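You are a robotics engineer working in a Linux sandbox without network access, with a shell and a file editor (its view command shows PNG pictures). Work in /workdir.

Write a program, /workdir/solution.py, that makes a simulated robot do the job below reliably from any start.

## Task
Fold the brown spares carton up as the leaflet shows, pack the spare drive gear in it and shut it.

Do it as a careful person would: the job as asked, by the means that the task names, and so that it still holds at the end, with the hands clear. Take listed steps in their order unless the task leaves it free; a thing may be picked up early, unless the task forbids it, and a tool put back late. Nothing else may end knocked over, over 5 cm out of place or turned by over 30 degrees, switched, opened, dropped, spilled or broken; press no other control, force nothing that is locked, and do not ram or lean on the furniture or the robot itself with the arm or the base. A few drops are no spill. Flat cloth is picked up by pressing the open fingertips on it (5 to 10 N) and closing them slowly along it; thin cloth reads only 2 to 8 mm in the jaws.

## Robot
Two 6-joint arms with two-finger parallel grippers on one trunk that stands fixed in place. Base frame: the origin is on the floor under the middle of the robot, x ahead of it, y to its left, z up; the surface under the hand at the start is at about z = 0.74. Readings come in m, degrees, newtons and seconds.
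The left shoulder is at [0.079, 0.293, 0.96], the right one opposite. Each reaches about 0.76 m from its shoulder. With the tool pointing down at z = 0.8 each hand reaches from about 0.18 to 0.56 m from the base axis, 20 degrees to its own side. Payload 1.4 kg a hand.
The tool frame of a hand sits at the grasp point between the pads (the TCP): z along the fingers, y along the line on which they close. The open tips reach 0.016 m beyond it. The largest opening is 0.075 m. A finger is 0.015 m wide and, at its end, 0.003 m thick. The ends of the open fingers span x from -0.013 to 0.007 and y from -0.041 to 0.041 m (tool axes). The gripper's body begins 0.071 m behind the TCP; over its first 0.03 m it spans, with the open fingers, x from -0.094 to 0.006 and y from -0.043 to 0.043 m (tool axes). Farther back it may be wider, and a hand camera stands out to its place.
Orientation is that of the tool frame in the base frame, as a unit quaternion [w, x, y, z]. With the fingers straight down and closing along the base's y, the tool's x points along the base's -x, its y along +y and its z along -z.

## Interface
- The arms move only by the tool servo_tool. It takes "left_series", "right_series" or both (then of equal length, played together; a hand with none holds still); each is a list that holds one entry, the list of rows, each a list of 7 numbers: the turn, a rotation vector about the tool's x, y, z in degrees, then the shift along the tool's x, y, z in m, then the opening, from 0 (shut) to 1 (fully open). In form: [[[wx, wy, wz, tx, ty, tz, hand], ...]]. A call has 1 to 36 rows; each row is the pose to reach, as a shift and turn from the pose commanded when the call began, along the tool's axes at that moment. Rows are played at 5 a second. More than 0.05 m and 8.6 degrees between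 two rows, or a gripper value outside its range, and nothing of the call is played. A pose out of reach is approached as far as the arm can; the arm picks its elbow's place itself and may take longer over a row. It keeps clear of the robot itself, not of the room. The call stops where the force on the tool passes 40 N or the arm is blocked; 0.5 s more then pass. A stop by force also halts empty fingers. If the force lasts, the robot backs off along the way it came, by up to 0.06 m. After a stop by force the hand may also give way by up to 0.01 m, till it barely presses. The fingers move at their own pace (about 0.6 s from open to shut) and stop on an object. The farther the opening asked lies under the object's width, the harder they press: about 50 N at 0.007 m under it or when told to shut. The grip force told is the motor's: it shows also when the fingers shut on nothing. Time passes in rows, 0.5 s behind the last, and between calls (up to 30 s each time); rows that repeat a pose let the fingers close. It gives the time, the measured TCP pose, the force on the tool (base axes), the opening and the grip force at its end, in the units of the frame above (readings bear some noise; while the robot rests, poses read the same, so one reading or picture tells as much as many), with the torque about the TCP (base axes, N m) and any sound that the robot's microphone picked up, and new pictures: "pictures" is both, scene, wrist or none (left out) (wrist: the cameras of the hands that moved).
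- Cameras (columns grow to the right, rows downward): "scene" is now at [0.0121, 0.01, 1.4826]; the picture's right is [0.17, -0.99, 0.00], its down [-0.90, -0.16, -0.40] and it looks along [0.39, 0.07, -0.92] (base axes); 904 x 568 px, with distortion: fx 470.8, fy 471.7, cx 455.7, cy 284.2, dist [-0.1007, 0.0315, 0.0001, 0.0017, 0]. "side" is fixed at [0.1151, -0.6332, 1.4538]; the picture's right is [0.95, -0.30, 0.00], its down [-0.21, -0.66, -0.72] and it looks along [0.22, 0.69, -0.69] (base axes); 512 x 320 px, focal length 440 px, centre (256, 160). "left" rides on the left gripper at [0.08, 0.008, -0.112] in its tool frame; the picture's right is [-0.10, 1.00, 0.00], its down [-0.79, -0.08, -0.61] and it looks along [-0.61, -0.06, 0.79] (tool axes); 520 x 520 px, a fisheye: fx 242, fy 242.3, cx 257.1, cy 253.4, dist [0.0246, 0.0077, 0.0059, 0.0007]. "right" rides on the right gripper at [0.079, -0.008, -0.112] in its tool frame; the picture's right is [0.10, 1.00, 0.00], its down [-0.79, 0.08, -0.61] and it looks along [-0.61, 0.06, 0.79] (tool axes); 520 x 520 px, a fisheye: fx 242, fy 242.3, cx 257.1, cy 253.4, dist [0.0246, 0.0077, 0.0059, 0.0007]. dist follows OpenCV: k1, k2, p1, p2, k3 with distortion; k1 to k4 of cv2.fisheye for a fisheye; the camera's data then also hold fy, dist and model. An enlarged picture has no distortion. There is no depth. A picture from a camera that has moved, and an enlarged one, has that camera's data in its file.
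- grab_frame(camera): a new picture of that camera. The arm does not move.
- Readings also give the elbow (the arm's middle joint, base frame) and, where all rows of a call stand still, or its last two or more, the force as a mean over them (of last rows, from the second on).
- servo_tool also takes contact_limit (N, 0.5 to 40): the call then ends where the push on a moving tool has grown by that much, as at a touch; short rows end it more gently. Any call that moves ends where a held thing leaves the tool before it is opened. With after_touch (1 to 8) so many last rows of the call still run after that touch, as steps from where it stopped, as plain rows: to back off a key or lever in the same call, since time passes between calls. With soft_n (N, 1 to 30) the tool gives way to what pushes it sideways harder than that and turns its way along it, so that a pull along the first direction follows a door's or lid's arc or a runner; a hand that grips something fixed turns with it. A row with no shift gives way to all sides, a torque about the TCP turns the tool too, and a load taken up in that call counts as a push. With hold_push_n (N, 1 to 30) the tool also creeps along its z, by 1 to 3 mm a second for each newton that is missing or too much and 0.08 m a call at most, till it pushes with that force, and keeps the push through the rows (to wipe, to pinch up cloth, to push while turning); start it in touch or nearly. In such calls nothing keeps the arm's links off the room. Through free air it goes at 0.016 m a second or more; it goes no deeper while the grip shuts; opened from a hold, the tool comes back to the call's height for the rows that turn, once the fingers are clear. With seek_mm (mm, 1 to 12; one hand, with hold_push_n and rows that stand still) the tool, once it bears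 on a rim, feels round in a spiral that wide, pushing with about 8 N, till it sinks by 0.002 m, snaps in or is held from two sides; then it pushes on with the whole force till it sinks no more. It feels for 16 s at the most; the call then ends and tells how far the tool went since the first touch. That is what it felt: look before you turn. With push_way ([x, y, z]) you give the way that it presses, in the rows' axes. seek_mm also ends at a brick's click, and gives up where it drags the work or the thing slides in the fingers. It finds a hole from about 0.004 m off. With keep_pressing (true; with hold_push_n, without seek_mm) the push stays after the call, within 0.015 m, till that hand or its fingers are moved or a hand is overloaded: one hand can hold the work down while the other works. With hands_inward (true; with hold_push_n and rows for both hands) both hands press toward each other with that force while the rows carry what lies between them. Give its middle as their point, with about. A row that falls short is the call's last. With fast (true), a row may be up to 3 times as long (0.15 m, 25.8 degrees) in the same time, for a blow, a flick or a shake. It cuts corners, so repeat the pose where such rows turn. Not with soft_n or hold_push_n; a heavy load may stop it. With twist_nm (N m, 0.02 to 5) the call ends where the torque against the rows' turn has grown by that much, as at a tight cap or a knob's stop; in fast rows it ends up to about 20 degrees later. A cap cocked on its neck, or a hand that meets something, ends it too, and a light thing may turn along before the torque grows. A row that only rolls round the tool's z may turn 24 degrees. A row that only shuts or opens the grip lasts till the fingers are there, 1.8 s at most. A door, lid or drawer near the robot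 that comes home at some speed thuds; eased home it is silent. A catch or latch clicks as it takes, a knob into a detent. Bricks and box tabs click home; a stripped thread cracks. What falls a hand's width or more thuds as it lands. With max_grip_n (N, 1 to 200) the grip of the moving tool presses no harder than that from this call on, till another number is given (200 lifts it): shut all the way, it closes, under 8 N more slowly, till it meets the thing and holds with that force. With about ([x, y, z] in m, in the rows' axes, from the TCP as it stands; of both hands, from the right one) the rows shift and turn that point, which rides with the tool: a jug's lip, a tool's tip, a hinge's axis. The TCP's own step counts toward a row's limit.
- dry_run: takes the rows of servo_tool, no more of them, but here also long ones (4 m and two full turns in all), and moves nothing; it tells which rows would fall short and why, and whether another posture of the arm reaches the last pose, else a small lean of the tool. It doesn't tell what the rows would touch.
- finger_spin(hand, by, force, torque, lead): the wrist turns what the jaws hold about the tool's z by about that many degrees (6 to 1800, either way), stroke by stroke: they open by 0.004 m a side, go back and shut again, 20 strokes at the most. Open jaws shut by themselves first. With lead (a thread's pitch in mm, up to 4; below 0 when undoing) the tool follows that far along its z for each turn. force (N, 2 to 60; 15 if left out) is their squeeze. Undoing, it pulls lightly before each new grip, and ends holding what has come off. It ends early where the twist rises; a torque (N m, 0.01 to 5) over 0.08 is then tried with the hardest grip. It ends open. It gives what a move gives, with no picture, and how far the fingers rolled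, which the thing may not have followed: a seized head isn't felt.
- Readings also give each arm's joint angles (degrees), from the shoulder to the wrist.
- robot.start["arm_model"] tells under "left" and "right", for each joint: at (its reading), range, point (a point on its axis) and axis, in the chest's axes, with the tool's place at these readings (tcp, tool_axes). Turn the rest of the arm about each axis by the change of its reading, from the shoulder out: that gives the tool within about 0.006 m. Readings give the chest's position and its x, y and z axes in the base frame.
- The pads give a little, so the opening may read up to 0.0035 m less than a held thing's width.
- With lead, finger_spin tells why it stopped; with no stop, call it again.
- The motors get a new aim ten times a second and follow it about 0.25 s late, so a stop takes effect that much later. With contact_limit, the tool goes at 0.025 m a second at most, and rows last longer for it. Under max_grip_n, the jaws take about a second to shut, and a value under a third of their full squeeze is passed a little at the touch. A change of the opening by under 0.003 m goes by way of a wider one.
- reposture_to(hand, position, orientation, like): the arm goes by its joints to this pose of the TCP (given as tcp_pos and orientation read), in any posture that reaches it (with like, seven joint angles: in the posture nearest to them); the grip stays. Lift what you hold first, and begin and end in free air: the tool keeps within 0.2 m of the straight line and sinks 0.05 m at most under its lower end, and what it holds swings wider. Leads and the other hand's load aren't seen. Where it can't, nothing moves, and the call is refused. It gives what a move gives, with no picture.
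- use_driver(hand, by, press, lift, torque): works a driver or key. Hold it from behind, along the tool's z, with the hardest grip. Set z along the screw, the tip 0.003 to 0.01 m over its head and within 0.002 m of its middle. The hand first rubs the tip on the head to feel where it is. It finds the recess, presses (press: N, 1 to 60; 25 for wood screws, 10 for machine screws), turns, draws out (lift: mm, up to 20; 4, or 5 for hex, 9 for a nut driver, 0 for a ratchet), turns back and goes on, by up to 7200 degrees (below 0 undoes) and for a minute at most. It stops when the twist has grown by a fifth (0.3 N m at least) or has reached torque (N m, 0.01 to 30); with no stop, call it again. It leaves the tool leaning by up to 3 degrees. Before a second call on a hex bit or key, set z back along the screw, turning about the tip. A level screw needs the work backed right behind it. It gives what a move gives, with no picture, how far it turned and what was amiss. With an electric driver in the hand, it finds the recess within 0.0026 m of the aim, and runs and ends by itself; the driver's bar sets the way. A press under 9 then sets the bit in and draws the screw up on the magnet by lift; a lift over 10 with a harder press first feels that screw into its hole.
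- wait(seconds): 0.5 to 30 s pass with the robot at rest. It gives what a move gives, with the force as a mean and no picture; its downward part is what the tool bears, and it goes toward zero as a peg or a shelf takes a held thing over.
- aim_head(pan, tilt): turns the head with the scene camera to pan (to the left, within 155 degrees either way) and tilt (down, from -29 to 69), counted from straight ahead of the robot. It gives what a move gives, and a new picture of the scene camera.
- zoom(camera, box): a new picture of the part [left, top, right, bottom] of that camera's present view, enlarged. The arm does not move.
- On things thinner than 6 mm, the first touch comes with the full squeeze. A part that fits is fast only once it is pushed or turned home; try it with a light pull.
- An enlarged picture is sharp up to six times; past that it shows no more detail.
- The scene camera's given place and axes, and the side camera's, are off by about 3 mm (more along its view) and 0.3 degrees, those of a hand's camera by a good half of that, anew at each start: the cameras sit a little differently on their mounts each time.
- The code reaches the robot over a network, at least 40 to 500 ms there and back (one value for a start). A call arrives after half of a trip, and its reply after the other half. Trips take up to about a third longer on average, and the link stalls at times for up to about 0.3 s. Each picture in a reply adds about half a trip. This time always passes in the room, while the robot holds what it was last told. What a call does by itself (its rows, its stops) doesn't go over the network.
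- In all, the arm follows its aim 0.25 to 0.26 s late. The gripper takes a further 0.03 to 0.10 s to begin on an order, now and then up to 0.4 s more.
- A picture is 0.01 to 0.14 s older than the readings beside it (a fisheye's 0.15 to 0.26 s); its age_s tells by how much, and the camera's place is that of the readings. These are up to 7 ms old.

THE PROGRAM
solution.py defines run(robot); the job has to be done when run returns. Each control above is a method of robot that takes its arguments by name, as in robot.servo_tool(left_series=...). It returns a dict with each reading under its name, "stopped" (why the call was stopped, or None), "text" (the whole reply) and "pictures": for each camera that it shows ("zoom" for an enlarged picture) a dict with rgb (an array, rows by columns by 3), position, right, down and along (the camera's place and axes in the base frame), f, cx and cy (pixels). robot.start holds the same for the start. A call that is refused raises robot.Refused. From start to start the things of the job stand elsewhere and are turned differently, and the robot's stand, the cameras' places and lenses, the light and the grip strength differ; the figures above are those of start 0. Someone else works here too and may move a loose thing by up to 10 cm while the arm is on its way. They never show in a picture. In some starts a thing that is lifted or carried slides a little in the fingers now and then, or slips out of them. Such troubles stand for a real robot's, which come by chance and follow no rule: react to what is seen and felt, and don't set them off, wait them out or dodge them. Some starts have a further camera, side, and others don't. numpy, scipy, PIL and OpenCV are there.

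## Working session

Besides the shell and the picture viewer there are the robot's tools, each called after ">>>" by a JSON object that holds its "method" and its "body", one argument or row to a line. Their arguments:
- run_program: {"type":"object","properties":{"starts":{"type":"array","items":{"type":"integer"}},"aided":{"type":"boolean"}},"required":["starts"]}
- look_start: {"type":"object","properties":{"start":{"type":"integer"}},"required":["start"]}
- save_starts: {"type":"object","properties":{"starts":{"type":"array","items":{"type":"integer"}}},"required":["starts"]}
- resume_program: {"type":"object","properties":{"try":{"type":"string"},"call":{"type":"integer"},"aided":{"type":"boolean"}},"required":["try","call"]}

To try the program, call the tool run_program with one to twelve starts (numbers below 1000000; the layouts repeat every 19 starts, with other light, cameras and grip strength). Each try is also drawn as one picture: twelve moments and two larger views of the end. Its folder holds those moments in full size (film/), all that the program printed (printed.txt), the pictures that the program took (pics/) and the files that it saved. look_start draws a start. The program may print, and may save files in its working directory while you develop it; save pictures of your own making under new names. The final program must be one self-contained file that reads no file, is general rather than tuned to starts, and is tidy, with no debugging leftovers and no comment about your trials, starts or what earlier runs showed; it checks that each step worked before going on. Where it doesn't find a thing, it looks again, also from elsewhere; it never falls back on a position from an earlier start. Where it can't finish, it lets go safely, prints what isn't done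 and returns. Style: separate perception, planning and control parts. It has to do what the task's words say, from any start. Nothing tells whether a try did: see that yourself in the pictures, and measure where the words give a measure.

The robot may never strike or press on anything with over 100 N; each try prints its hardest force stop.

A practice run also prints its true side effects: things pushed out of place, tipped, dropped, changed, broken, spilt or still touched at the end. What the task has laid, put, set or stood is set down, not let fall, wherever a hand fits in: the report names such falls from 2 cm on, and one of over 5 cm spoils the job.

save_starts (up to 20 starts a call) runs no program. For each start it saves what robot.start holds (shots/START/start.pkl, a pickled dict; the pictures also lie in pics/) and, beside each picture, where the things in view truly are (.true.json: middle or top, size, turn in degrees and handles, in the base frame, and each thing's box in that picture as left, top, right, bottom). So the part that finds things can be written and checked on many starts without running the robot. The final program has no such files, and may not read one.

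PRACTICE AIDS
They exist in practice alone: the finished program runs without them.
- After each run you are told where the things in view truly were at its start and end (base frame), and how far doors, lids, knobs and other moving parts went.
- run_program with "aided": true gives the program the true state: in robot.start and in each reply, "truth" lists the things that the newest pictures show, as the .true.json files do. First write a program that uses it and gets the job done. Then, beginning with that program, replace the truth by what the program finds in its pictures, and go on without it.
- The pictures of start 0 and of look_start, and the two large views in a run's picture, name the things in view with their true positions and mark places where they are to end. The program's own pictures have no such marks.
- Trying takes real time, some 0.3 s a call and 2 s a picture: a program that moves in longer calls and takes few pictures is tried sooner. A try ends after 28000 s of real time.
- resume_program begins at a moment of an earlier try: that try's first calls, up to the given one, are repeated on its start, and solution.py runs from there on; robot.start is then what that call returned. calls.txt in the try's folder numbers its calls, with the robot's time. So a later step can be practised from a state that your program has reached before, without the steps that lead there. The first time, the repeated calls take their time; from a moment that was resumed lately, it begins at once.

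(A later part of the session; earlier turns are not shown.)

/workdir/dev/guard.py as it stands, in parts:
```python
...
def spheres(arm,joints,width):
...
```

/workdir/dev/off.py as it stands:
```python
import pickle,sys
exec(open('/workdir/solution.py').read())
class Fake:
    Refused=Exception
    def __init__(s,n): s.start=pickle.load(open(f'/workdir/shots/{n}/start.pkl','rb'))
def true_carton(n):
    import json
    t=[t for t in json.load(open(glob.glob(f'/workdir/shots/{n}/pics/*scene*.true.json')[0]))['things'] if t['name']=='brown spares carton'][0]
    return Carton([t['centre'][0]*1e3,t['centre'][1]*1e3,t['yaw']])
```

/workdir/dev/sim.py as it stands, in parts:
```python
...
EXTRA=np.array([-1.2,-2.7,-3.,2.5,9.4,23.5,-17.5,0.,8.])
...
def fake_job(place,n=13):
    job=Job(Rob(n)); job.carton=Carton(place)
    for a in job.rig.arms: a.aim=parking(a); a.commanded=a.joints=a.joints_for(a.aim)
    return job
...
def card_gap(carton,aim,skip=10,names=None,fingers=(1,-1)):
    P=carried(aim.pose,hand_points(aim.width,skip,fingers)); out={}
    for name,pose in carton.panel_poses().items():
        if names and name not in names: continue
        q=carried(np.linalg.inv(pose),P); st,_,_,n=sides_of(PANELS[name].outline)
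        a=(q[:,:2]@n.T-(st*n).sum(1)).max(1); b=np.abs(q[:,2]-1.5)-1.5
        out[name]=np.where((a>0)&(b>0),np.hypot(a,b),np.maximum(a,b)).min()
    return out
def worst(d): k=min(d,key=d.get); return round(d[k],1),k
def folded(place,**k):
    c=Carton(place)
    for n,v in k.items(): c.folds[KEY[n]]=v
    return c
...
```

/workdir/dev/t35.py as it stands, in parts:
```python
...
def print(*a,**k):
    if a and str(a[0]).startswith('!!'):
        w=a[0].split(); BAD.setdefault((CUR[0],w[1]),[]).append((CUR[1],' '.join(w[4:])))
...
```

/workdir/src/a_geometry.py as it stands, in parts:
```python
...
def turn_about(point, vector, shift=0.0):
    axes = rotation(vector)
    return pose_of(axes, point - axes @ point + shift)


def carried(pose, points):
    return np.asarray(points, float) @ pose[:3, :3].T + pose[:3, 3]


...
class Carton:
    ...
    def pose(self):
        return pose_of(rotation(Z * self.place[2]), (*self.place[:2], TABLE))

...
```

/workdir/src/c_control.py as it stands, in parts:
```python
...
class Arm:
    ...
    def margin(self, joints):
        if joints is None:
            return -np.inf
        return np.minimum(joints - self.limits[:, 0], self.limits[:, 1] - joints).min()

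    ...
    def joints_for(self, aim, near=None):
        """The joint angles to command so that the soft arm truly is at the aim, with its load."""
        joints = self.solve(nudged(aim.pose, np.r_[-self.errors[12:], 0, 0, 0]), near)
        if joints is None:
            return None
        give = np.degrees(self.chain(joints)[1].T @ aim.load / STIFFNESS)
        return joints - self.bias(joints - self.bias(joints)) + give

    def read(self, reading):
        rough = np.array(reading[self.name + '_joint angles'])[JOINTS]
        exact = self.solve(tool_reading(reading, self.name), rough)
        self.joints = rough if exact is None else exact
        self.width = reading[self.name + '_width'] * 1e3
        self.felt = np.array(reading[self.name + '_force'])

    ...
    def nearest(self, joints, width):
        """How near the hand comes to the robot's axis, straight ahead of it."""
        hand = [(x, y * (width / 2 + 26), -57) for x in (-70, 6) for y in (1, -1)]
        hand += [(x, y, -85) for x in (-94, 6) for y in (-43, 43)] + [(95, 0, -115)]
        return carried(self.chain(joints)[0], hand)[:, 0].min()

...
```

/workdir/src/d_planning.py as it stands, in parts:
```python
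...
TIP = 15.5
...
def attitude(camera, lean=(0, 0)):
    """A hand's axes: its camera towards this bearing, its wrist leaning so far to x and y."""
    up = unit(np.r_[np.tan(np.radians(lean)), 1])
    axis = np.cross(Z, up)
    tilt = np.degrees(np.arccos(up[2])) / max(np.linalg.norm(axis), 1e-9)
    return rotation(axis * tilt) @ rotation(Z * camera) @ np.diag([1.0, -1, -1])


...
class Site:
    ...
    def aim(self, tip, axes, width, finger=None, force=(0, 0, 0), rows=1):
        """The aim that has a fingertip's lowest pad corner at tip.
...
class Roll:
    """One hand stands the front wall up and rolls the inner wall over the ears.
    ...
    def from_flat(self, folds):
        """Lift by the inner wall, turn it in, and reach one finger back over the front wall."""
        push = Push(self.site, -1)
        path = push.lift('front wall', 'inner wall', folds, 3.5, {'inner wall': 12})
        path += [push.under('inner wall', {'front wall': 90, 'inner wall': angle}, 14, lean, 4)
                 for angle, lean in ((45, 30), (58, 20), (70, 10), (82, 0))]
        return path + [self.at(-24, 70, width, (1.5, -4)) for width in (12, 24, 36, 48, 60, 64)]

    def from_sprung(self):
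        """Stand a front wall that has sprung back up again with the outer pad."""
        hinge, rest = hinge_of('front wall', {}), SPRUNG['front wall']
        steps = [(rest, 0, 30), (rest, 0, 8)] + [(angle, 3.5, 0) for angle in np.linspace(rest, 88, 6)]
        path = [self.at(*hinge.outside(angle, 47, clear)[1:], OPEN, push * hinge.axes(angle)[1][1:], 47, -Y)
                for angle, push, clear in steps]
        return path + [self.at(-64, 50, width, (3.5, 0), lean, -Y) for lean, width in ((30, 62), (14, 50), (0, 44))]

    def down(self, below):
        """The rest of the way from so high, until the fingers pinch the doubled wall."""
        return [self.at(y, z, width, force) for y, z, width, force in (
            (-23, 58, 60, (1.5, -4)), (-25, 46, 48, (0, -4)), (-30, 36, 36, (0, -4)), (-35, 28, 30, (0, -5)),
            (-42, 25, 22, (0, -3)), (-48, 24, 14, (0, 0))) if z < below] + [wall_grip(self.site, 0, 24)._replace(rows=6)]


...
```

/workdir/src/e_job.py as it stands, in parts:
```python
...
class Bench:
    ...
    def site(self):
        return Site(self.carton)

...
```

```bash
cd /workdir; for f in runs/049_start{0,3,11,13,15,16}/trace.txt runs/051_start{0,15,16}/trace.txt; do echo $f; sed -n '/after folding the back ears/,$p' $f | grep -E -B1 -m1 "tipped|lifted|stood|TROUB" | cut -c1-170; done; sed -n '/after folding the back ears/,$p' runs/052_start13/trace.txt | grep -v NOTE| cut -c1-170 | sed -n 8,34p
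```

```text
runs/049_start0/trace.txt
[221] seen [334.9  -1.2 180. ] 0.96 IW~21 | LFE=86 WT=0 IW=22 @=(334, 4, 742, 181, 0)
[227] tipped tip [  4.2 -84.8  66.9] off [-1.2  5.  -2.5] F [-1.8  3.3  0.9] w 64.2 | LFE=89 RFE=89 RS=85 FW=87 WT=11 IW=78 @=(333, 9, 741, 181, 0)
runs/049_start3/trace.txt
[210] seen [335.2  -0.7 179. ] 0.97 IW~17 | LFE=86 RFE=85 WT=1 IW=17 @=(336, 1, 742, 179, 0)
[216] tipped tip [ 14.9 -84.6  68. ] off [-0.2  5.2 -1.3] F [-4.1  4.1  0.2] w 64.3 | LFE=89 RFE=89 LS=83 FW=87 WT=14 IW=74 @=(335, 5, 741, 179, 0)
runs/049_start11/trace.txt
[202] seen [334.1   1.1 180.5] 0.96 IW~21 | LFE=86 WT=0 IW=21 @=(332, 3, 742, 181, 0)
[208] tipped tip [ 14.  -85.8  67. ] off [-1.3  4.  -2.5] F [-1.7  1.8  2.4] w 64.3 | LFE=89 RFE=89 LS=81 FW=86 WT=11 IW=80 @=(332, 4, 741, 181, 0)
runs/049_start13/trace.txt
[190] seen [336.2  -0.8 179.9] 0.97 IW~20 | LFE=86 WT=0 IW=20 @=(349, -1, 742, 180, 0)
[196] tipped tip [ 13.3 -84.8  68.4] off [-1.9  5.1 -0.9] F [-2.6  2.1  1.7] w 64.4 | LFE=89 RFE=89 FW=87 WT=11 IW=77 @=(348, 0, 741, 180, 0)
runs/049_start15/trace.txt
[200] seen [336.   -0.2 179.7] 0.96 IW~19 | LFE=86 WT=0 IW=20 @=(335, -7, 742, 179, 0)
[206] tipped tip [ 14.9 -85.   67.8] off [-0.3  4.8 -1.6] F [ 5.1 -3.7  2. ] w 64.2 | LFE=89 RFE=89 LS=82 RS=85 FW=87 WT=11 IW=77 @=(334, -4, 741, 179, 0)
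runs/049_start16/trace.txt
[250] seen [335.1  -2.4   0.9] 0.96 IW~19 | RFE=86 LBE=85 RBE=85 WT=0 IW=20 @=(324, 1, 742, 2, 0)
[256] tipped tip [ 13.3 -84.7  67.1] off [-1.9  5.1 -2.4] F [-2.5  3.3  1.1] w 64.2 | LFE=89 RFE=89 LS=85 RS=82 FW=87 WT=11 IW=80 @=(323, -2, 741, 2, 0)
runs/051_start0/trace.txt
  NOTE 233 stopped in row 8 (right hand): the force on the tool passed its limit at 40 N (the readings are from after the stop); the commanded pose is now the measured on
[233] TROUBLE a move was cut short ['lift_front_wall:1731', 'hold_floor:1722', 'hold:1516', 'move:807', 'play:2022', 'play:791', 'cut_short:803'] | @=(339, 7, 741, 181, 0
runs/051_start15/trace.txt
[201] seen [343.4   2.  179.2] 0.97 IW~21 | LFE=86 WT=0 IW=21 @=(343, -6, 742, 178, 0)
[206] lifted tip [ 14.3 -45.8  93.4] off [-0.6  0.4  0.4] F [ 2.2 -2.6  1. ] w 0.6 | LFE=89 RFE=89 FW=86 WT=7 IW=34 @=(343, -6, 741, 178, 0)
runs/051_start16/trace.txt
[223] seen [340.1  -4.3   0.2] 0.96 IW~18 | RFE=86 WT=0 IW=19 @=(331, -2, 742, 1, 0)
[228] lifted tip [ 14.8 -44.2  95.4] off [-0.1  3.1  1.4] F [-3.5 -1.2  0.6] w 0.0 | LFE=89 RFE=89 RBE=85 RS=82 FW=87 WT=7 IW=32 @=(329, -4, 741, 1, 0)
[197] tilted 49.2 [ 1.5  0.  21.4] | LFE=89 WT=2 IW=46
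[200] seen [338.3   1.9 179.3] 0.97 IW~21 | LFE=86 WT=0 IW=22 @=(350, 2, 742, 179, 0)
[206] stood tip [  5.8 -22.   68. ] off [ 0.9  0.  -1.8] F [-1.1  0.7  0. ] w 64.2 | RS=83 FW=68 WT=2 IW=39 @=(349, 8, 741, 179, 0)
[207] worked tip [ 16.4 -25.2  58.1] off [ 1.5 -4.   0.8] F [ 0.5 -1.5  2.5] w 60.2 | FW=70 IW=37
[208] worked tip [  8.4 -39.5  43.3] off [  2.9 -15.6  -0.7] F [ 5.9 -6.4  5. ] w 48.5 | FW=69 IW=36
[209] worked tip [ 16.2 -34.9  34.8] off [ 1.2 -6.7 -0.6] F [-3.6 -0.4  1.3] w 36.7 | LFE=88 RFE=89 LS=82 FW=84 WT=1
[210] worked tip [ 16.1 -40.1  29.8] off [ 1.  -6.5  2.5] F [-0.7 -0.1 11. ] w 30.2 | LFE=89 FW=86 IW=38
[211] worked tip [ 15.6 -46.7  30.1] off [ 0.4 -7.4  5.8] F [-1.  -0.2 15.7] w 24.9 | IW=37
[213] worked tip [ 17.1 -60.1  30.9] off [  2.1 -13.5   7.5] F [-3.7 -5.3 22.7] w 14.8 | LFE=86 RFE=86 LBE=85 FW=64 WT=3 IW=30 @=(348, -8, 741, 178, 0)
[214] worked tip [  7.3 -58.2  34.6] off [ 2.2  2.9 10.7] F [ 4.8 -1.1 28.7] w 2.7 | LFE=89 RFE=89 FW=89 WT=-4 IW=2
[215] TROUBLE a move was cut short ['roll_front_wall:1776', 'open_wide:856', 'move:826', 'play:2031', 'play:810', 'cut_short:822'] | LFE=86 RFE=86 FW=58 WT=3 IW=28 @=(348
[221] seen [338.8 -26.7 178.8] 0.76 FW~51 | FW=48 WT=1 IW=26 @=(349, -27, 742, 179, 0)
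[226] stood tip [ 13.9 -63.1  52. ] off [-1.1  2.8  2.6] F [ 3.6 -7.1  2.3] w 44.6 | LFE=99 RFE=100 LS=81 RS=82 FW=92 WT=-1 IW=23 @=(348, -24, 741, 179, 0)
[227] worked tip [  6.2 -30.8  37.1] off [ 1.2 -2.7  1.3] F [-0.5 -0.   6.8] w 36.1 | LFE=88 RFE=89 FW=85 WT=1 IW=24
[228] worked tip [ 16.6 -42.   34.2] off [ 1.6 -8.9  6.9] F [ 1.3 -3.1 17.7] w 31.0 | LFE=87 RFE=88 FW=79 WT=2 IW=27
[229] worked tip [ 16.6 -56.7  32.3] off [  1.5 -16.3   8.2] F [ 0.4 -5.3 19. ] w 23.6 | LFE=86 RFE=86 FW=73 WT=4 IW=33
[230] worked tip [  6.9 -63.8  32.9] off [  1.8 -17.6   9.6] F [-0.8 -4.7 19.4] w 16.0 |
[231] worked tip [  5.7 -60.3  36.8] off [ 0.6 -4.9 12.9] F [ 2.  -2.1 26.9] w 2.3 | LFE=98 RFE=98 FW=91 WT=-4 IW=8
[232] TROUBLE the inner wall has not come down ['roll_front_wall:1772', 'require:40'] | LFE=86 RFE=86 RBE=85 FW=58 WT=2 IW=26
[236] seen [336.7 -27.2 179.3] 0.73 FW~51 | FW=51 WT=1 @=(348, -27, 742, 179, 0)
[241] TROUBLE a thing slipped out of the fingers ['roll_front_wall:1767', 'move:826', 'play:2031', 'play:810', 'cut_short:821'] | LFE=88 RFE=88 LS=80 RS=81 FW=84 WT=-1 IW
[245] seen [337.6 -31.6 179.6] 0.67 FW~51 | LFE=86 RFE=86 FW=51 WT=1 IW=22 @=(347, -31, 742, 180, 0)
[250] stood tip [ 13.6 -65.5  53.4] off [-1.1  0.6  3.6] F [ 3.4 -8.4 -0.2] w 44.3 | LFE=111 RFE=114 LS=79 RS=80 FW=94 WT=-1 IW=23 @=(347, -25, 741, 180, 0)
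[251] worked tip [ 16.  -31.1  36.7] off [ 0.9 -3.3  1. ] F [-1.8  1.9  6.1] w 36.7 | LFE=89 RFE=89 FW=88
[252] worked tip [  5.5 -37.8  34.8] off [ 0.3 -4.5  7.2] F [ 0.8 -0.6 13.8] w 30.2 | LFE=90 RFE=90 FW=90 IW=24 @=(347, -24, 741, 180, 0)
[253] worked tip [ 16.2 -44.7  33.9] off [ 1.  -4.5  9.2] F [-1.   1.  18.1] w 22.6 | IW=26
[254] worked tip [ 16.2 -50.6  34.8] off [ 1.1 -5.3 11.1] F [-0.6 -0.2 19.2] w 16.1 | WT=-3 IW=25
```

```bash
cd /workdir; cat > dev/t41.py <<'E'
exec(open('/workdir/dev/sim.py').read())
rng=np.random.default_rng(int(sys.argv[1])); xw,lw=float(sys.argv[2]),float(sys.argv[3])
place=[344,0,180]
job=fake_job(place); site=job.site; W,H=job.front,job.back
cs=[folded(place,LS=a,RS=a,LFE=88,RFE=88,LBE=b,RBE=b) for a,b in ((81,87),(87,87),(81,80))]
roll=Roll(site); P=roll.from_flat({'front wall':0,'wall top':0,'inner wall':18})[10:]+roll.down(70)+roll.from_sprung()[-5:]
def shifted(a):
    tip=carried(a.pose,Z*TIP); T=turn_about(tip,site.pose[:3,1]*lw,site.pose[:3,0]*(xw-10))
    return a._replace(pose=T@a.pose)
P=[shifted(a) for a in P]; J=[W.joints_for(a) for a in P]
print('worker margin',min(W.margin(j) for j in J),'near',min(W.nearest(j,a.width) for j,a in zip(J,P)))
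SW=np.concatenate([spheres(W,j,a.width) for j,a in zip(J,P)]); SW[:,3]+=EXTRA[SW[:,4].astype(int)]
names=[('back ear',1),('back ear',-1),('side',1),('side',-1),('front ear',1),('front ear',-1)]
def ev(v):
    g=[];m=[];near=[]
    for f in (0,20):
        ha=site.aim((v[0],v[1],3),attitude(v[2],v[3:5]),0,None,(0,0,-f)); j=H.joints_for(ha)
        if H.margin(j)<0: return -99,
        S=spheres(H,j,0); S[:,3]+=EXTRA[S[:,4].astype(int)]
        g.append((np.linalg.norm(SW[:,None,:3]-S[None,:,:3],axis=2)-SW[:,3:4]-S[None,:,3]).min()); m.append(min(H.margin(j),j[2]-30)); near.append(H.nearest(j,0))
        if not f: a0=ha
    c=min(worst(card_gap(c,a0,8,names))[0] for c in cs)
    return min(c*1.5,g[1]-3,g[0]+5,min(m),min(near)-172,(52-v[1]),(66-abs(v[0])))-.08*np.hypot(*v[3:5]),c,np.round(g),round(min(m)),round(min(near))
lo=np.array([-55,0,-50,-25,0]); hi=np.array([55,42,190,40,42])
R=[]
for i in range(350):
    v=rng.uniform(lo,hi); R.append((ev(v),v))
R.sort(key=lambda r:-r[0][0])
for e,v in R[:4]:
    for i in range(150):
        w=np.clip(v+rng.normal(size=5)*[4,3,7,3,3]*(1 if i<90 else .4),lo,hi); f=ev(w)
        if f[0]>e[0]: e,v=f,w
    print(xw,lw,np.round(v),round(e[0],1),*e[1:])
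print('old',ev(np.array([15,20,40,3,35.])),ev(np.array([16,20,31,3,37.])))
E
(python dev/t41.py 1 10 0; python dev/t41.py 1 28 20; python dev/t41.py 1 28 0) > /tmp/a.txt & (python dev/t41.py 2 -15 0;  python dev/t41.py 2 10 20; python dev/t41.py 2 10 -15) > /tmp/b.txt; wait; cat /tmp/a.txt /tmp/b.txt
```

```text
worker margin 35.350301165562016 near 239.49673467648347
10.0 0.0 [ 2. 41. 95. -3. 38.] 1.8 3.2 [14. 25.] 51 290
10.0 0.0 [-36.  37. -50.   5.   7.] -2.8 -1.4 [1. 7.] 36 299
10.0 0.0 [ -4.  22. 147. -12.  32.] 6.9 7.2 [ 5. 14.] 10 253
10.0 0.0 [ -2.  22. 143. -13.  33.] 7.4 6.8 [ 6. 15.] 14 254
old (np.float64(-0.016888807312707144), np.float64(5.0), array([-2.,  7.]), 55, 250) (np.float64(0.9302862090767068), np.float64(2.6), array([10., 18.]), 54, 241)
worker margin 31.867208623879293 near 180.30014388029957
28.0 20.0 [-12.  22.  27.  28.  32.] 6.2 6.4 [ 5. 17.] 42 215
28.0 20.0 [-11.   5.  20.  26.  35.] 9.7 8.8 [ 9. 19.] 44 214
28.0 20.0 [-11.   9. 114. -13.  42.] 1.8 3.6 [0. 9.] 44 291
28.0 20.0 [ 5. 41. 90. -7. 41.] 1.7 3.3 [22. 31.] 51 297
old (np.float64(4.6897331087599525), np.float64(5.0), array([ 9., 18.]), 55, 250) (np.float64(0.9302862090767068), np.float64(2.6), array([24., 30.]), 54, 241)
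worker margin 37.289131292921894 near 221.49936189355714
28.0 0.0 [ 2. 41. 95. -3. 38.] 1.8 3.2 [14. 26.] 51 290
28.0 0.0 [  3.  20. 134. -17.  39.] 5.3 5.8 [ 5. 12.] 21 265
28.0 0.0 [-20.  33. -38.   5.  10.] -3.0 -1.4 [0. 4.] 47 270
28.0 0.0 [  2.  34. 135. -14.  31.] 3.7 4.3 [ 2. 10.] 20 261
old (np.float64(0.16292078558088718), np.float64(5.0), array([-2., 10.]), 55, 250) (np.float64(0.9302862090767068), np.float64(2.6), array([ 9., 23.]), 54, 241)
worker margin 32.27090963358509 near 264.4999682775677
-15.0 0.0 [  3.  13. 136. -19.  38.] 8.7 8.1 [ 9. 15.] 19 268
-15.0 0.0 [20.  7. 81. 17. 35.] 10.1 8.8 [11. 18.] 41 238
-15.0 0.0 [ 4.  0. 44. 37. 33.] 5.2 6.1 [ 5. 16.] 38 201
-15.0 0.0 [-21.  32.  50.  32.  28.] 5.3 5.9 [ 4. 12.] 41 234
old (np.float64(-0.38008075947481146), np.float64(5.0), array([-3.,  7.]), 55, 250) (np.float64(0.9302862090767068), np.float64(2.6), array([10., 18.]), 54, 241)
worker margin 36.062307426045834 near 198.19381222928322
10.0 20.0 [ 3.  3. 18. 12. 34.] 8.2 7.4 [ 6. 17.] 52 225
10.0 20.0 [12. 24. 35.  4. 31.] 5.6 5.4 [ 3. 14.] 56 246
10.0 20.0 [ 30.  25.  42. -13.  33.] 1.0 2.6 [5. 9.] 54 271
10.0 20.0 [-54.  38. -10.  -0.   0.] -2.1 -1.4 [7. 5.] 38 306
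old (np.float64(2.2242211354349877), np.float64(5.0), array([ 0., 10.]), 55, 250) (np.float64(0.9302862090767068), np.float64(2.6), array([15., 25.]), 54, 241)
worker margin 17.91184037637683 near 266.4014542079881
10.0 -15.0 [  7.  14. 142. -23.  39.] 7.0 7.2 [ 6. 18.] 12 266
10.0 -15.0 [18. 17. 83. 19. 30.] 7.1 6.7 [ 5. 14.] 41 237
10.0 -15.0 [ 13.   8. -33.  26.  12.] 6.3 5.7 [10. 13.] 43 187
10.0 -15.0 [16. 31. 34.  2. 33.] -0.4 1.5 [-2.  7.] 56 248
old (np.float64(-9.46674213709413), np.float64(5.0), array([-12.,  -2.]), 55, 250) (np.float64(0.9302862090767068), np.float64(2.6), array([ 2., 12.]), 54, 241)
```

```bash
cd /workdir; wc -l src/*.py; cat build.sh; cat src/a_geometry.py
```

```text
  189 src/a_geometry.py
  358 src/b_perception.py
  387 src/c_control.py
  487 src/d_planning.py
  547 src/e_job.py
   80 src/z_harness.py
    1 src/zz_exp.py
 2049 total
#!/bin/sh
cd /workdir; cat src/a_geometry.py src/b_perception.py src/c_control.py src/d_planning.py src/e_job.py src/z_harness.py src/zz_exp.py > solution.py; python -c "exec(open('solution.py').read())"
"""Fold a mailer carton up from its flat blank, pack a gear in it and shut it.

Lengths are in mm, angles in degrees, forces in N; poses are 4 x 4 matrices.
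The carton's own axes: origin under the middle of its floor, y towards the lid,
x across, z up.  The parts: geometry, perception, control, planning, the job.
"""
from collections import namedtuple
from contextlib import suppress
from itertools import count, product

import cv2
import numpy as np
from scipy.optimize import least_squares
from scipy.spatial.transform import Rotation

# ================================================================== geometry

X, Y, Z = np.eye(3)
TABLE = 740.0
CHEST_EDGE = 140.0, 960.0
CARD = 3.0
OPEN = 75.0
GEAR_HEIGHT, GEAR_RADIUS, HUB = 38.0, 29.5, 28.0


class Trouble(Exception):
    """A step of the job could not be done."""


class Slipped(Trouble):
    """What the fingers held has left them."""


class OutOfReach(Trouble):
    """A hand cannot get where it is needed."""


def require(condition, trouble):
    if not condition:
        raise Trouble(trouble)


def unit(vector):
    return vector / np.linalg.norm(vector, axis=-1, keepdims=True)


def cos_sin(angle):
    return np.cos(np.radians(angle)), np.sin(np.radians(angle))


def wrapped(angle):
    return (angle + 180) % 360 - 180


def rotation(vector):
    return cv2.Rodrigues(np.radians(np.asarray(vector, float)))[0]


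def rotation_vector(matrix):
    return Rotation.from_matrix(matrix).as_rotvec(degrees=True)


def pose_of(axes=np.eye(3), place=(0, 0, 0)):
    pose = np.eye(4)
    pose[:3, :3], pose[:3, 3] = axes, place
    return pose


def turn_about(point, vector, shift=0.0):
    axes = rotation(vector)
    return pose_of(axes, point - axes @ point + shift)


def carried(pose, points):
    return np.asarray(points, float) @ pose[:3, :3].T + pose[:3, 3]


def difference(pose, base):
    """The shift and turn, in base axes, that lead from base to pose."""
    return np.r_[pose[:3, 3] - base[:3, 3], rotation_vector(pose[:3, :3] @ base[:3, :3].T)]


def nudged(pose, step):
    return pose_of(rotation(step[3:]) @ pose[:3, :3], pose[:3, 3] + step[:3])


Panel = namedtuple('Panel', 'parent way crease outline')


def design_panels():
    """The blank: each panel's parent, the way it extends from it, its crease and outline."""
    def both_halves(half):
        return half + [(-x, y) for x, y in reversed(half)]

    panels = {
        'floor': (None, Y, 0, both_halves([(76.5, -61.5), (76.5, 61.5)])),
        'front wall': ('floor', -Y, 61.5, both_halves([(77.5, -116.6), (77.5, -61.5)])),
        'wall top': ('front wall', -Y, 116.6, both_halves([(73.5, -123.4), (73.5, -116.6)])),
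        'inner wall': ('wall top', -Y, 123.4, both_halves([(70.5, -175.5), (73.5, -123.4)])),
        'back wall': ('floor', Y, 61.5, both_halves([(76.5, 61.5), (76.5, 116.6)])),
        'lid': ('back wall', Y, 116.6, both_halves([(72.3, 116.6), (72.3, 229.6)])),
        'flap': ('lid', Y, 229.6, both_halves([(67.5, 229.6), (56.5, 275.3)])),
    }
    side = [(76.5, -58.2), (131.5, -58.2), (131.5, 58.2), (76.5, 58.2)]
    ear = [(79, 58.2), (130, 58.2), (130, 97.5), (120, 117.3), (79, 117.3)]
    wing = [(72, 122.5), (81, 124), (91, 130), (100, 140.5), (109, 154.5), (119, 173),
            (119, 203.5), (72, 222)]
    for s in (1, -1):
        panels['side', s] = ('floor', s * X, 76.5, np.multiply(side, (s, 1)))
        panels['front ear', s] = (('side', s), -Y, 58.2, np.multiply(ear, (s, -1)))
        panels['back ear', s] = (('side', s), Y, 58.2, np.multiply(ear, (s, 1)))
        panels['wing', s] = ('lid', s * X, 72.0, np.multiply(wing, (s, 1)))
    for name, (parent, way, crease, outline) in panels.items():
        outline = np.array(outline, float)
        if cv2.contourArea(outline.astype('f'), oriented=True) < 0:
            outline = outline[::-1]
        panels[name] = Panel(parent, way, crease, outline)
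    return panels


PANELS = design_panels()


def lineage(name):
    return [] if name == 'floor' else lineage(PANELS[name].parent) + [name]


def sides_of(outline):
    """Start, direction, length and outward normal of each side of an outline."""
    run = np.roll(outline, -1, 0) - outline
    way = unit(run)
    return outline, way, np.linalg.norm(run, axis=1), way[:, ::-1] * (1, -1)


def within(outline, points, margin=0.0):
    start, _, _, normal = sides_of(outline)
    return (points[..., :2] @ normal.T - (start * normal).sum(1)).max(-1) < margin


def cut_edge(name, spacing=4.0):
    """Points along the cut edges of a panel, with their outward normals."""
    points, normals = [], []
    for start, way, length, normal in zip(*sides_of(PANELS[name].outline)):
        number = max(1, round((length - 2) / spacing))
        points += [start + way * (1 + (length - 2) * (i + .5) / number) for i in range(number)]
        normals += [normal] * number
    points, normals = np.array(points), np.array(normals)
    keep = np.ones(len(points), bool)
    for other, panel in PANELS.items():
        if panel.parent == name or other == PANELS[name].parent:
            keep &= ~within(panel.outline, points, 1.5)
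    if name == 'inner wall':
        tab = (normals[:, 1] < -.9) & (np.abs(np.abs(points[:, 0]) - 41.5) < 16.5)
        points[tab, 1] -= 2.8
    return np.c_[points, 0 * keep][keep], np.c_[normals, 0 * keep][keep]


CUT_EDGES = {name: cut_edge(name) for name in PANELS}


class Carton:
    """Where the carton lies (x, y, yaw) and how far each crease is folded."""

    def __init__(self, place, folds=None):
        self.place = np.array(place, float)
        self.folds = dict(folds or dict.fromkeys(PANELS, 0.0))

    def copy(self, folds=()):
        return Carton(self.place, {**self.folds, **dict(folds)})

    @property
    def pose(self):
        return pose_of(rotation(Z * self.place[2]), (*self.place[:2], TABLE))

    def panel_poses(self, base=None):
        """For each panel, the pose that takes its points from the flat blank to where they are."""
        poses = {None: self.pose if base is None else base}
        for name, panel in PANELS.items():
            point, axis = self.crease(name)
            poses[name] = poses[panel.parent] @ turn_about(point, axis * self.folds[name])
        del poses[None]
        return poses

    @staticmethod
    def crease(name):
        panel = PANELS[name]
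        return panel.way * panel.crease + Z * CARD / 2, np.cross(panel.way, Z)
```

```bash
cd /workdir; cat src/c_control.py
```

```text
# =================================================================== control

JOINTS = [0, 1, 3, 4, 5, 6]
STIFFNESS = np.array([250, 330, 330, 20, 14, 10]) * 1e3      # N mm a radian
SINK = .07                                                  # mm a newton, unseen by the motors
USUAL_POSTURE = np.array([0, 15, 115, 50, 90, 0.0])
NO_LOAD = np.zeros(6)
BODY = 172                                                  # a hand stays this far ahead

# Where a hand is to be, how wide it is open, what force and torque it is to put on
# what it touches, and the fewest rows in which it gets there.
Aim = namedtuple('Aim', 'pose width load rows', defaults=(NO_LOAD, 1))


def tool_reading(reading, name):
    w, *vector = reading[name + '_orientation']
    return pose_of(Rotation.from_quat([*vector, w]).as_matrix(),
                   np.multiply(reading[name + '_tcp_pos'], 1e3))


class Arm:
    """One arm: its kinematics, and how its true pose differs from the one that is read.

    The errors are an offset and a gain for each joint, and a shift of the base.
    """

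    DOUBT = np.array([1, 1.5, 1.5, 3, 3, 4] + [.015] * 5 + [.003] + [1.5] * 3)
    SCATTER = np.array([.7] * 3 + [.2] * 3)

    def __init__(self, name, start):
        model = start['arm_model'][name]
        chest = pose_of(np.transpose(start['chest axes']), np.multiply(start['chest position'], 1e3))
        self.name, self.side = name, 1 if name == 'left' else -1
        self.zero, self.limits = np.array(model['at'])[JOINTS], np.array(model['range'])[JOINTS]
        self.points = carried(chest, np.array(model['point'])[JOINTS] * 1e3)
        self.axes = unit(np.array(model['axis'])[JOINTS] @ chest[:3, :3].T)
        axes = Rotation.from_matrix(np.transpose(model['tool_axes'])).as_matrix()
        self.tool = chest @ pose_of(axes, np.multiply(model['tcp'], 1e3))
        self.errors = np.zeros(len(self.DOUBT))
        self.mount = np.linalg.inv(tool_reading(start, name)) @ camera_pose(start['pictures'][name])
        self.drawn_mount, self.brightest = self.mount, start['pictures'][name]['rgb'][..., 1]
        self.accept(start)

    def chain(self, joints):
        """The tool's pose and its Jacobian (mm and radians for each radian)."""
        pose, points, axes = np.eye(4), [], []
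        for point, axis, angle in zip(self.points, self.axes, joints - self.zero):
            points.append(carried(pose, point))
            axes.append(pose[:3, :3] @ axis)
            pose = pose @ turn_about(point, axis * angle)
        pose = pose @ self.tool
        return pose, np.c_[np.cross(axes, pose[:3, 3] - points), axes].T

    def solve(self, pose, joints=None):
        """The joint angles for a pose, near the given ones; None if it is out of reach."""
        if joints is None:
            way = pose[:3, 3] - self.points[0]
            joints = np.r_[self.axes[0, 2] * np.degrees(np.arctan2(way[1], way[0])), USUAL_POSTURE[1:]]
            joints[5] = rotation_vector(self.chain(joints)[0][:3, :3].T @ pose[:3, :3]) @ (
                self.tool[:3, :3].T @ self.axes[5])
        weight = np.array([1, 1, 1, 200, 200, 200])
        for _ in range(40):
            reached, jacobian = self.chain(joints)
            miss = difference(pose, reached)
            miss = np.r_[miss[:3], np.radians(miss[3:])] * weight
            if np.linalg.norm(miss) < .02:
                return np.r_[joints[:5], wrapped(joints[5])]
            jacobian = jacobian * weight[:, None]
            step = np.degrees(np.linalg.solve(jacobian.T @ jacobian + 10 * np.eye(6), jacobian.T @ miss))
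            joints = joints + step * min(1, 20 / np.abs(step).max())
        return None

    def margin(self, joints):
        if joints is None:
            return -np.inf
        return np.minimum(joints - self.limits[:, 0], self.limits[:, 1] - joints).min()

    def bias(self, joints, errors=None):
        errors = self.errors if errors is None else errors
        return errors[:6] + errors[6:12] * (joints - USUAL_POSTURE)

    def true_pose(self, joints, errors=None):
        errors = self.errors if errors is None else errors
        pose = self.chain(joints + self.bias(joints, errors))[0]
        return nudged(pose, np.r_[errors[12:], 0, 0, 0])

    def joints_for(self, aim, near=None):
        """The joint angles to command so that the soft arm truly is at the aim, with its load."""
        joints = self.solve(nudged(aim.pose, np.r_[-self.errors[12:], 0, 0, 0]), near)
        if joints is None:
            return None
        give = np.degrees(self.chain(joints)[1].T @ aim.load / STIFFNESS)
        return joints - self.bias(joints - self.bias(joints)) + give

    def read(self, reading):
        rough = np.array(reading[self.name + '_joint angles'])[JOINTS]
        exact = self.solve(tool_reading(reading, self.name), rough)
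        self.joints = rough if exact is None else exact
        self.width = reading[self.name + '_width'] * 1e3
        self.felt = np.array(reading[self.name + '_force'])

    def accept(self, reading):
        """Take the pose that is read as the one commanded."""
        self.read(reading)
        self.commanded = self.joints
        self.aim = Aim(self.pose, min(self.width, OPEN))

    @property
    def pose(self):
        return self.true_pose(self.joints)

    def is_at(self, aim):
        return np.abs(difference(aim.pose, self.aim.pose)).max() < 1

    def correct(self, shift):
        """Take in that the hand truly is this far from where it was thought to be."""
        self.errors[12:] += shift
        self.aim = self.aim._replace(pose=nudged(self.aim.pose, np.r_[shift, 0, 0, 0]))

    def line_to(self, aims, stride, twist):
        """Rows (joints, width) along straight lines through the aims."""
        rows, last, joints = [], self.aim, self.commanded
        for aim in aims:
            step = difference(aim.pose, last.pose)
            number = int(np.ceil(max(np.linalg.norm(step[:3]) / stride,
                                    np.linalg.norm(step[3:]) / twist, aim.rows) - 1e-6))
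            for share in np.arange(1, number + 1) / number:
                between = Aim(nudged(last.pose, step * share), aim.width,
                              last.load + (aim.load - last.load) * share)
                joints = self.joints_for(between, joints)
                if self.margin(joints) < 0:
                    raise OutOfReach(f'the {self.name} hand cannot reach where it is needed')
                rows.append((joints, aim.width))
            last = aim
        return rows

    def swing_to(self, aim):
        """Rows that take the joints straight to an aim, bowed out where the robot's body is near."""
        goal = self.joints_for(aim)
        if self.margin(goal) < 0:
            raise OutOfReach(f'the {self.name} hand cannot reach where it is needed')
        path = np.linspace(self.commanded, goal, 9)
        lacks = np.array([BODY + 12 - self.nearest(joints, aim.width) for joints in path])
        lacks -= np.linspace(max(lacks[0], 0), max(lacks[-1], 0), 9)
        if lacks.max() < 1:
            return [(goal, aim.width)]
        path = [self.solve(nudged(self.chain(joints)[0], np.r_[X * max(lack, 0), 0, 0, 0]), joints)
                for joints, lack in zip(path[1:], lacks[1:])]
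        return [(joints, aim.width) for joints in path if joints is not None]

    def nearest(self, joints, width):
        """How near the hand comes to the robot's axis, straight ahead of it."""
        hand = [(x, y * (width / 2 + 26), -57) for x in (-70, 6) for y in (1, -1)]
        hand += [(x, y, -85) for x in (-94, 6) for y in (-43, 43)] + [(95, 0, -115)]
        return carried(self.chain(joints)[0], hand)[:, 0].min()

    def playable(self, rows):
        """The rows as (joints, pose to command, width), split where a step is too long."""
        result, joints, pose = [], self.commanded, self.chain(self.commanded)[0]
        for goal, width in rows:
            number = 1
            while True:
                path = [joints + (goal - joints) * (i + 1) / number for i in range(number)]
                poses = [self.chain(between)[0] for between in path]
                steps = np.array([difference(b, a) for a, b in zip([pose] + poses, poses)])
                excess = max(np.linalg.norm(steps[:, :3], axis=1).max() / 48,
                             np.linalg.norm(steps[:, 3:], axis=1).max() / 8.3)
                if excess < 1:
                    break
                number = max(number + 1, int(number * excess))
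            result += [(q, p, width) for q, p in zip(path, poses)]
            joints, pose = goal, poses[-1]
        return result

    def series(self, track):
        """As many rows of a track as fit in one call, in the robot's own form."""
        back, rows = np.linalg.inv(self.chain(self.commanded)[0]), []
        for _, pose, width in track:
            step = difference(back @ pose, np.eye(4))
            if np.linalg.norm(step[3:]) > 160:
                break
            rows.append(np.r_[step[3:], step[:3] / 1e3, np.clip(width / OPEN, 0, 1)].tolist())
        return rows


class Head:
    """The scene camera and the error of its given pose."""

    DOUBT = np.array([4.0] * 3 + [.35] * 3)
    SCATTER = np.array([.3] * 3 + [.02] * 3)
    mount = np.eye(4)

    def __init__(self):
        self.errors = np.zeros(6)

    def true_pose(self, given, errors=None):
        return nudged(given, self.errors if errors is None else errors)


# What an observer read, where its camera truly was in the carton's axes, how sure
# that is, and which of the carton's resting places it belongs to.
Sighting = namedtuple('Sighting', 'observer reading camera weight epoch')


def calibrate(observers, sightings, places):
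    """Find the observers' errors and the carton's places that explain the sightings best."""
    ends = np.cumsum([len(observer.DOUBT) for observer in observers])
    doubt = np.concatenate([observer.DOUBT for observer in observers] + [(20, 20, 5)] * len(places))
    base = np.r_[np.zeros(ends[-1]), np.ravel(places)]

    def misses(scaled):
        *errors, moved = np.split(base + scaled * doubt, ends)
        result = [scaled]
        for seen in sightings:
            camera = Carton(moved.reshape(-1, 3)[seen.epoch]).pose @ seen.camera
            believed = seen.observer.true_pose(seen.reading, errors[observers.index(seen.observer)])
            result.append(seen.weight @ difference(camera @ np.linalg.inv(seen.observer.mount), believed))
        return np.concatenate(result)

    start = np.r_[np.concatenate([o.errors / o.DOUBT for o in observers]), np.zeros(3 * len(places))]
    best = least_squares(misses, start, loss='soft_l1', f_scale=2.5, max_nfev=7)
    *errors, moved = np.split(base + best.x * doubt, ends)
    for observer, found in zip(observers, errors):
        observer.errors = found
    say('misses', np.abs(best.fun[len(doubt):].reshape(-1, 6)).max(1))
    return list(moved.reshape(-1, 3))


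class Rig:
    """The two arms and the cameras, moved and read in true coordinates."""

    def __init__(self, robot):
        self.robot, self.reading, self.clicks = robot, robot.start, 0
        self.left, self.right = (Arm(name, robot.start) for name in ('left', 'right'))
        self.arms, self.head = (self.left, self.right), Head()
        self.scene = robot.start['pictures']['scene']

    def note(self, reading):
        self.reading = reading
        self.clicks += sum(line.count('click') for line in reading['text'].splitlines() if 'heard' in line)
        for arm in self.arms:
            arm.read(reading)

    def wait(self, seconds):
        self.note(self.robot.wait(seconds=seconds))

    def play(self, rows, aims, settle=0, **options):
        tracks = {arm: arm.playable(track) for arm, track in rows.items()}
        length = max(map(len, tracks.values())) + settle
        tracks = {arm: track + track[-1:] * (length - len(track)) for arm, track in tracks.items()}
        done = 0
        while done < length:
            series = {arm: arm.series(track[done:done + 36]) for arm, track in tracks.items()}
            number = min(map(len, series.values()))
            done += number
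            asked = {key: value for key, value in options.items() if key != 'pictures' or done == length}
            try:
                self.note(self.robot.servo_tool(
                    **{arm.name + '_series': [rows[:number]] for arm, rows in series.items()}, **asked))
            except self.robot.Refused as refusal:
                raise Trouble(f'a move was refused ({refusal})') from refusal
            if self.reading['stopped'] or 'short by' in self.reading['text']:
                self.cut_short(tracks)
            for arm, track in tracks.items():
                arm.commanded = track[done - 1][0]
                arm.aim = aims[arm] if done == length else Aim(arm.true_pose(arm.commanded), track[done - 1][2])

    def cut_short(self, moving):
        """A stop makes both hands rest where they are: take that in, and tell what happened."""
        stop = self.reading['stopped']
        for arm in self.arms if stop else moving:
            arm.accept(self.reading)
        if 'left the tool' in str(stop):
            raise Slipped('a thing slipped out of the fingers')
        raise Trouble('a move was cut short')

    def move(self, paths, stride=30, twist=7.5, **options):
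        """Take each hand along straight lines through its aims."""
        self.play({arm: arm.line_to(aims, stride, twist) for arm, aims in paths.items()},
                  {arm: aims[-1] for arm, aims in paths.items()}, **options)

    def swing(self, aims, **options):
        """Take each hand to its aim by its joints, through free air."""
        self.play({arm: arm.swing_to(aim) for arm, aim in aims.items()}, aims, **options)

    def work(self, arm, aims):
        """Go through the aims one by one, also where card slides out from between the fingers."""
        other = self.right if arm is self.left else self.left
        hold = other.aim._replace(rows=1)
        for aim in aims:
            for _ in range(4):
                with suppress(Slipped):
                    self.move({arm: [aim], other: [hold]})
                    break
            say('worked', tipinfo(JOB[0].site, arm))

    def park(self, arms=None):
        aims = {arm: parking(arm) for arm in arms or self.arms if not arm.is_at(parking(arm))}
        if aims:
            self.swing(aims, settle=1)

    def withdraw(self, arm, height=85):
        rest = raised(arm.aim, 2)._replace(rows=2)
        self.move({arm: [rest, drawn_back(rest, height)]})

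    def open_wide(self, arm):
        """Open the fingers where they are, and lift them clear."""
        here = Aim(arm.pose, OPEN, rows=5)
        self.move({arm: [here, raised(here, 68)]})

    def lower(self, arm):
        """Bring what a hand holds down until it rests on something."""
        depth = arm.pose[2, 3] - TABLE - 30
        with suppress(Trouble):
            self.move({arm: [raised(arm.aim, -depth, 0)]}, stride=5, contact_limit=10)

    def let_go(self):
        """Open both hands a little and draw them back, whatever they were at."""
        for arm in sorted(self.arms, key=lambda arm: np.abs(arm.aim.load).sum()):
            here = Aim(arm.pose, min(arm.width + 18, OPEN), rows=4)
            if not arm.is_at(parking(arm)):
                for away in ways_out(here):
                    with suppress(Trouble):
                        self.move({arm: [raised(Aim(arm.pose, here.width), 1)._replace(rows=4), away]})
                        break

    def feel_for(self, aims):
        """Lower fingertips to aims that lie on a surface, and take its height as they find it."""
        self.move({arm: [raised(aim, 7)] for arm, aim in aims.items()})
        free = {arm: arm.felt[2] for arm in aims}
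        seeking = list(aims)
        for depth in (2.5, 5.5, 8.5, 12):
            self.move({arm: [raised(aims[arm], -depth)] for arm in seeking}, stride=6)
            for arm in list(seeking):
                push = arm.felt[2] - free[arm]
                above = lowest_tip(arm.pose, arm.width)[2] - lowest_tip(aims[arm].pose, aims[arm].width)[2]
                if push > 3 and above > 1 - depth:
                    arm.correct(-Z * (above + SINK * push))
                    say('touch', arm.name, round(above + SINK * push, 1), round(push, 1))
                    seeking.remove(arm)
            if not seeking:
                return
        raise Trouble('the table is not where it was seen')

    def hand_view(self, arm, doubt=(1.0, .25)):
        """The picture of a hand's camera that came with the last move."""
        picture = self.reading['pictures'][arm.name]
        return View(picture, arm.pose @ arm.mount, arm.pose[:3, 3], doubt)

    def scene_view(self, picture, doubt=(.5, .05)):
        pose = self.head.true_pose(camera_pose(picture))
        return View(picture, pose, pose[:3, 3], doubt)

    def turn_head(self, pan):
        self.scene = self.robot.aim_head(pan=pan, tilt=66)['pictures']['scene']

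    def look(self):
        self.scene = self.robot.grab_frame(camera='scene')['pictures']['scene']
        return self.scene_view(self.scene)

    def look_closely(self, point, span):
        """An enlarged picture of the scene camera, about span wide around a point."""
        view = self.scene_view(self.scene)
        size = np.array(view.red.shape[::-1])
        half = size / size[0] * span / 2 * view.focal[0] / np.linalg.norm(point - view.pose[:3, 3])
        middle = np.clip(view.project(point), half, size - half)
        box = [int(v) for v in np.r_[middle - half, middle + half]]
        return self.scene_view(self.robot.zoom(camera='scene', box=box)['pictures']['zoom'])

    def seek(self, finder, what):
        """What the finder makes out in the scene; the head looks to both sides if need be."""
        for pan in (0, 30, -30):
            if pan:
                self.turn_head(pan)
            found = finder(self.look())
            if pan:
                self.turn_head(0)
            if found is not None:
                return found
        raise Trouble(f'{what} is not to be seen')

    def check_mount(self, arm):
        """Correct the place of a hand's camera with a picture taken with the fingers open."""
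        picture = self.reading['pictures'][arm.name]
        arm.brightest = np.maximum(arm.brightest, picture['rgb'][..., 1])
        shift = camera_shift(View(picture, arm.drawn_mount, None, (0, 0)), arm.brightest.astype('f'))
        arm.mount = nudged(arm.drawn_mount, np.r_[shift, 0, 0, 0])
```

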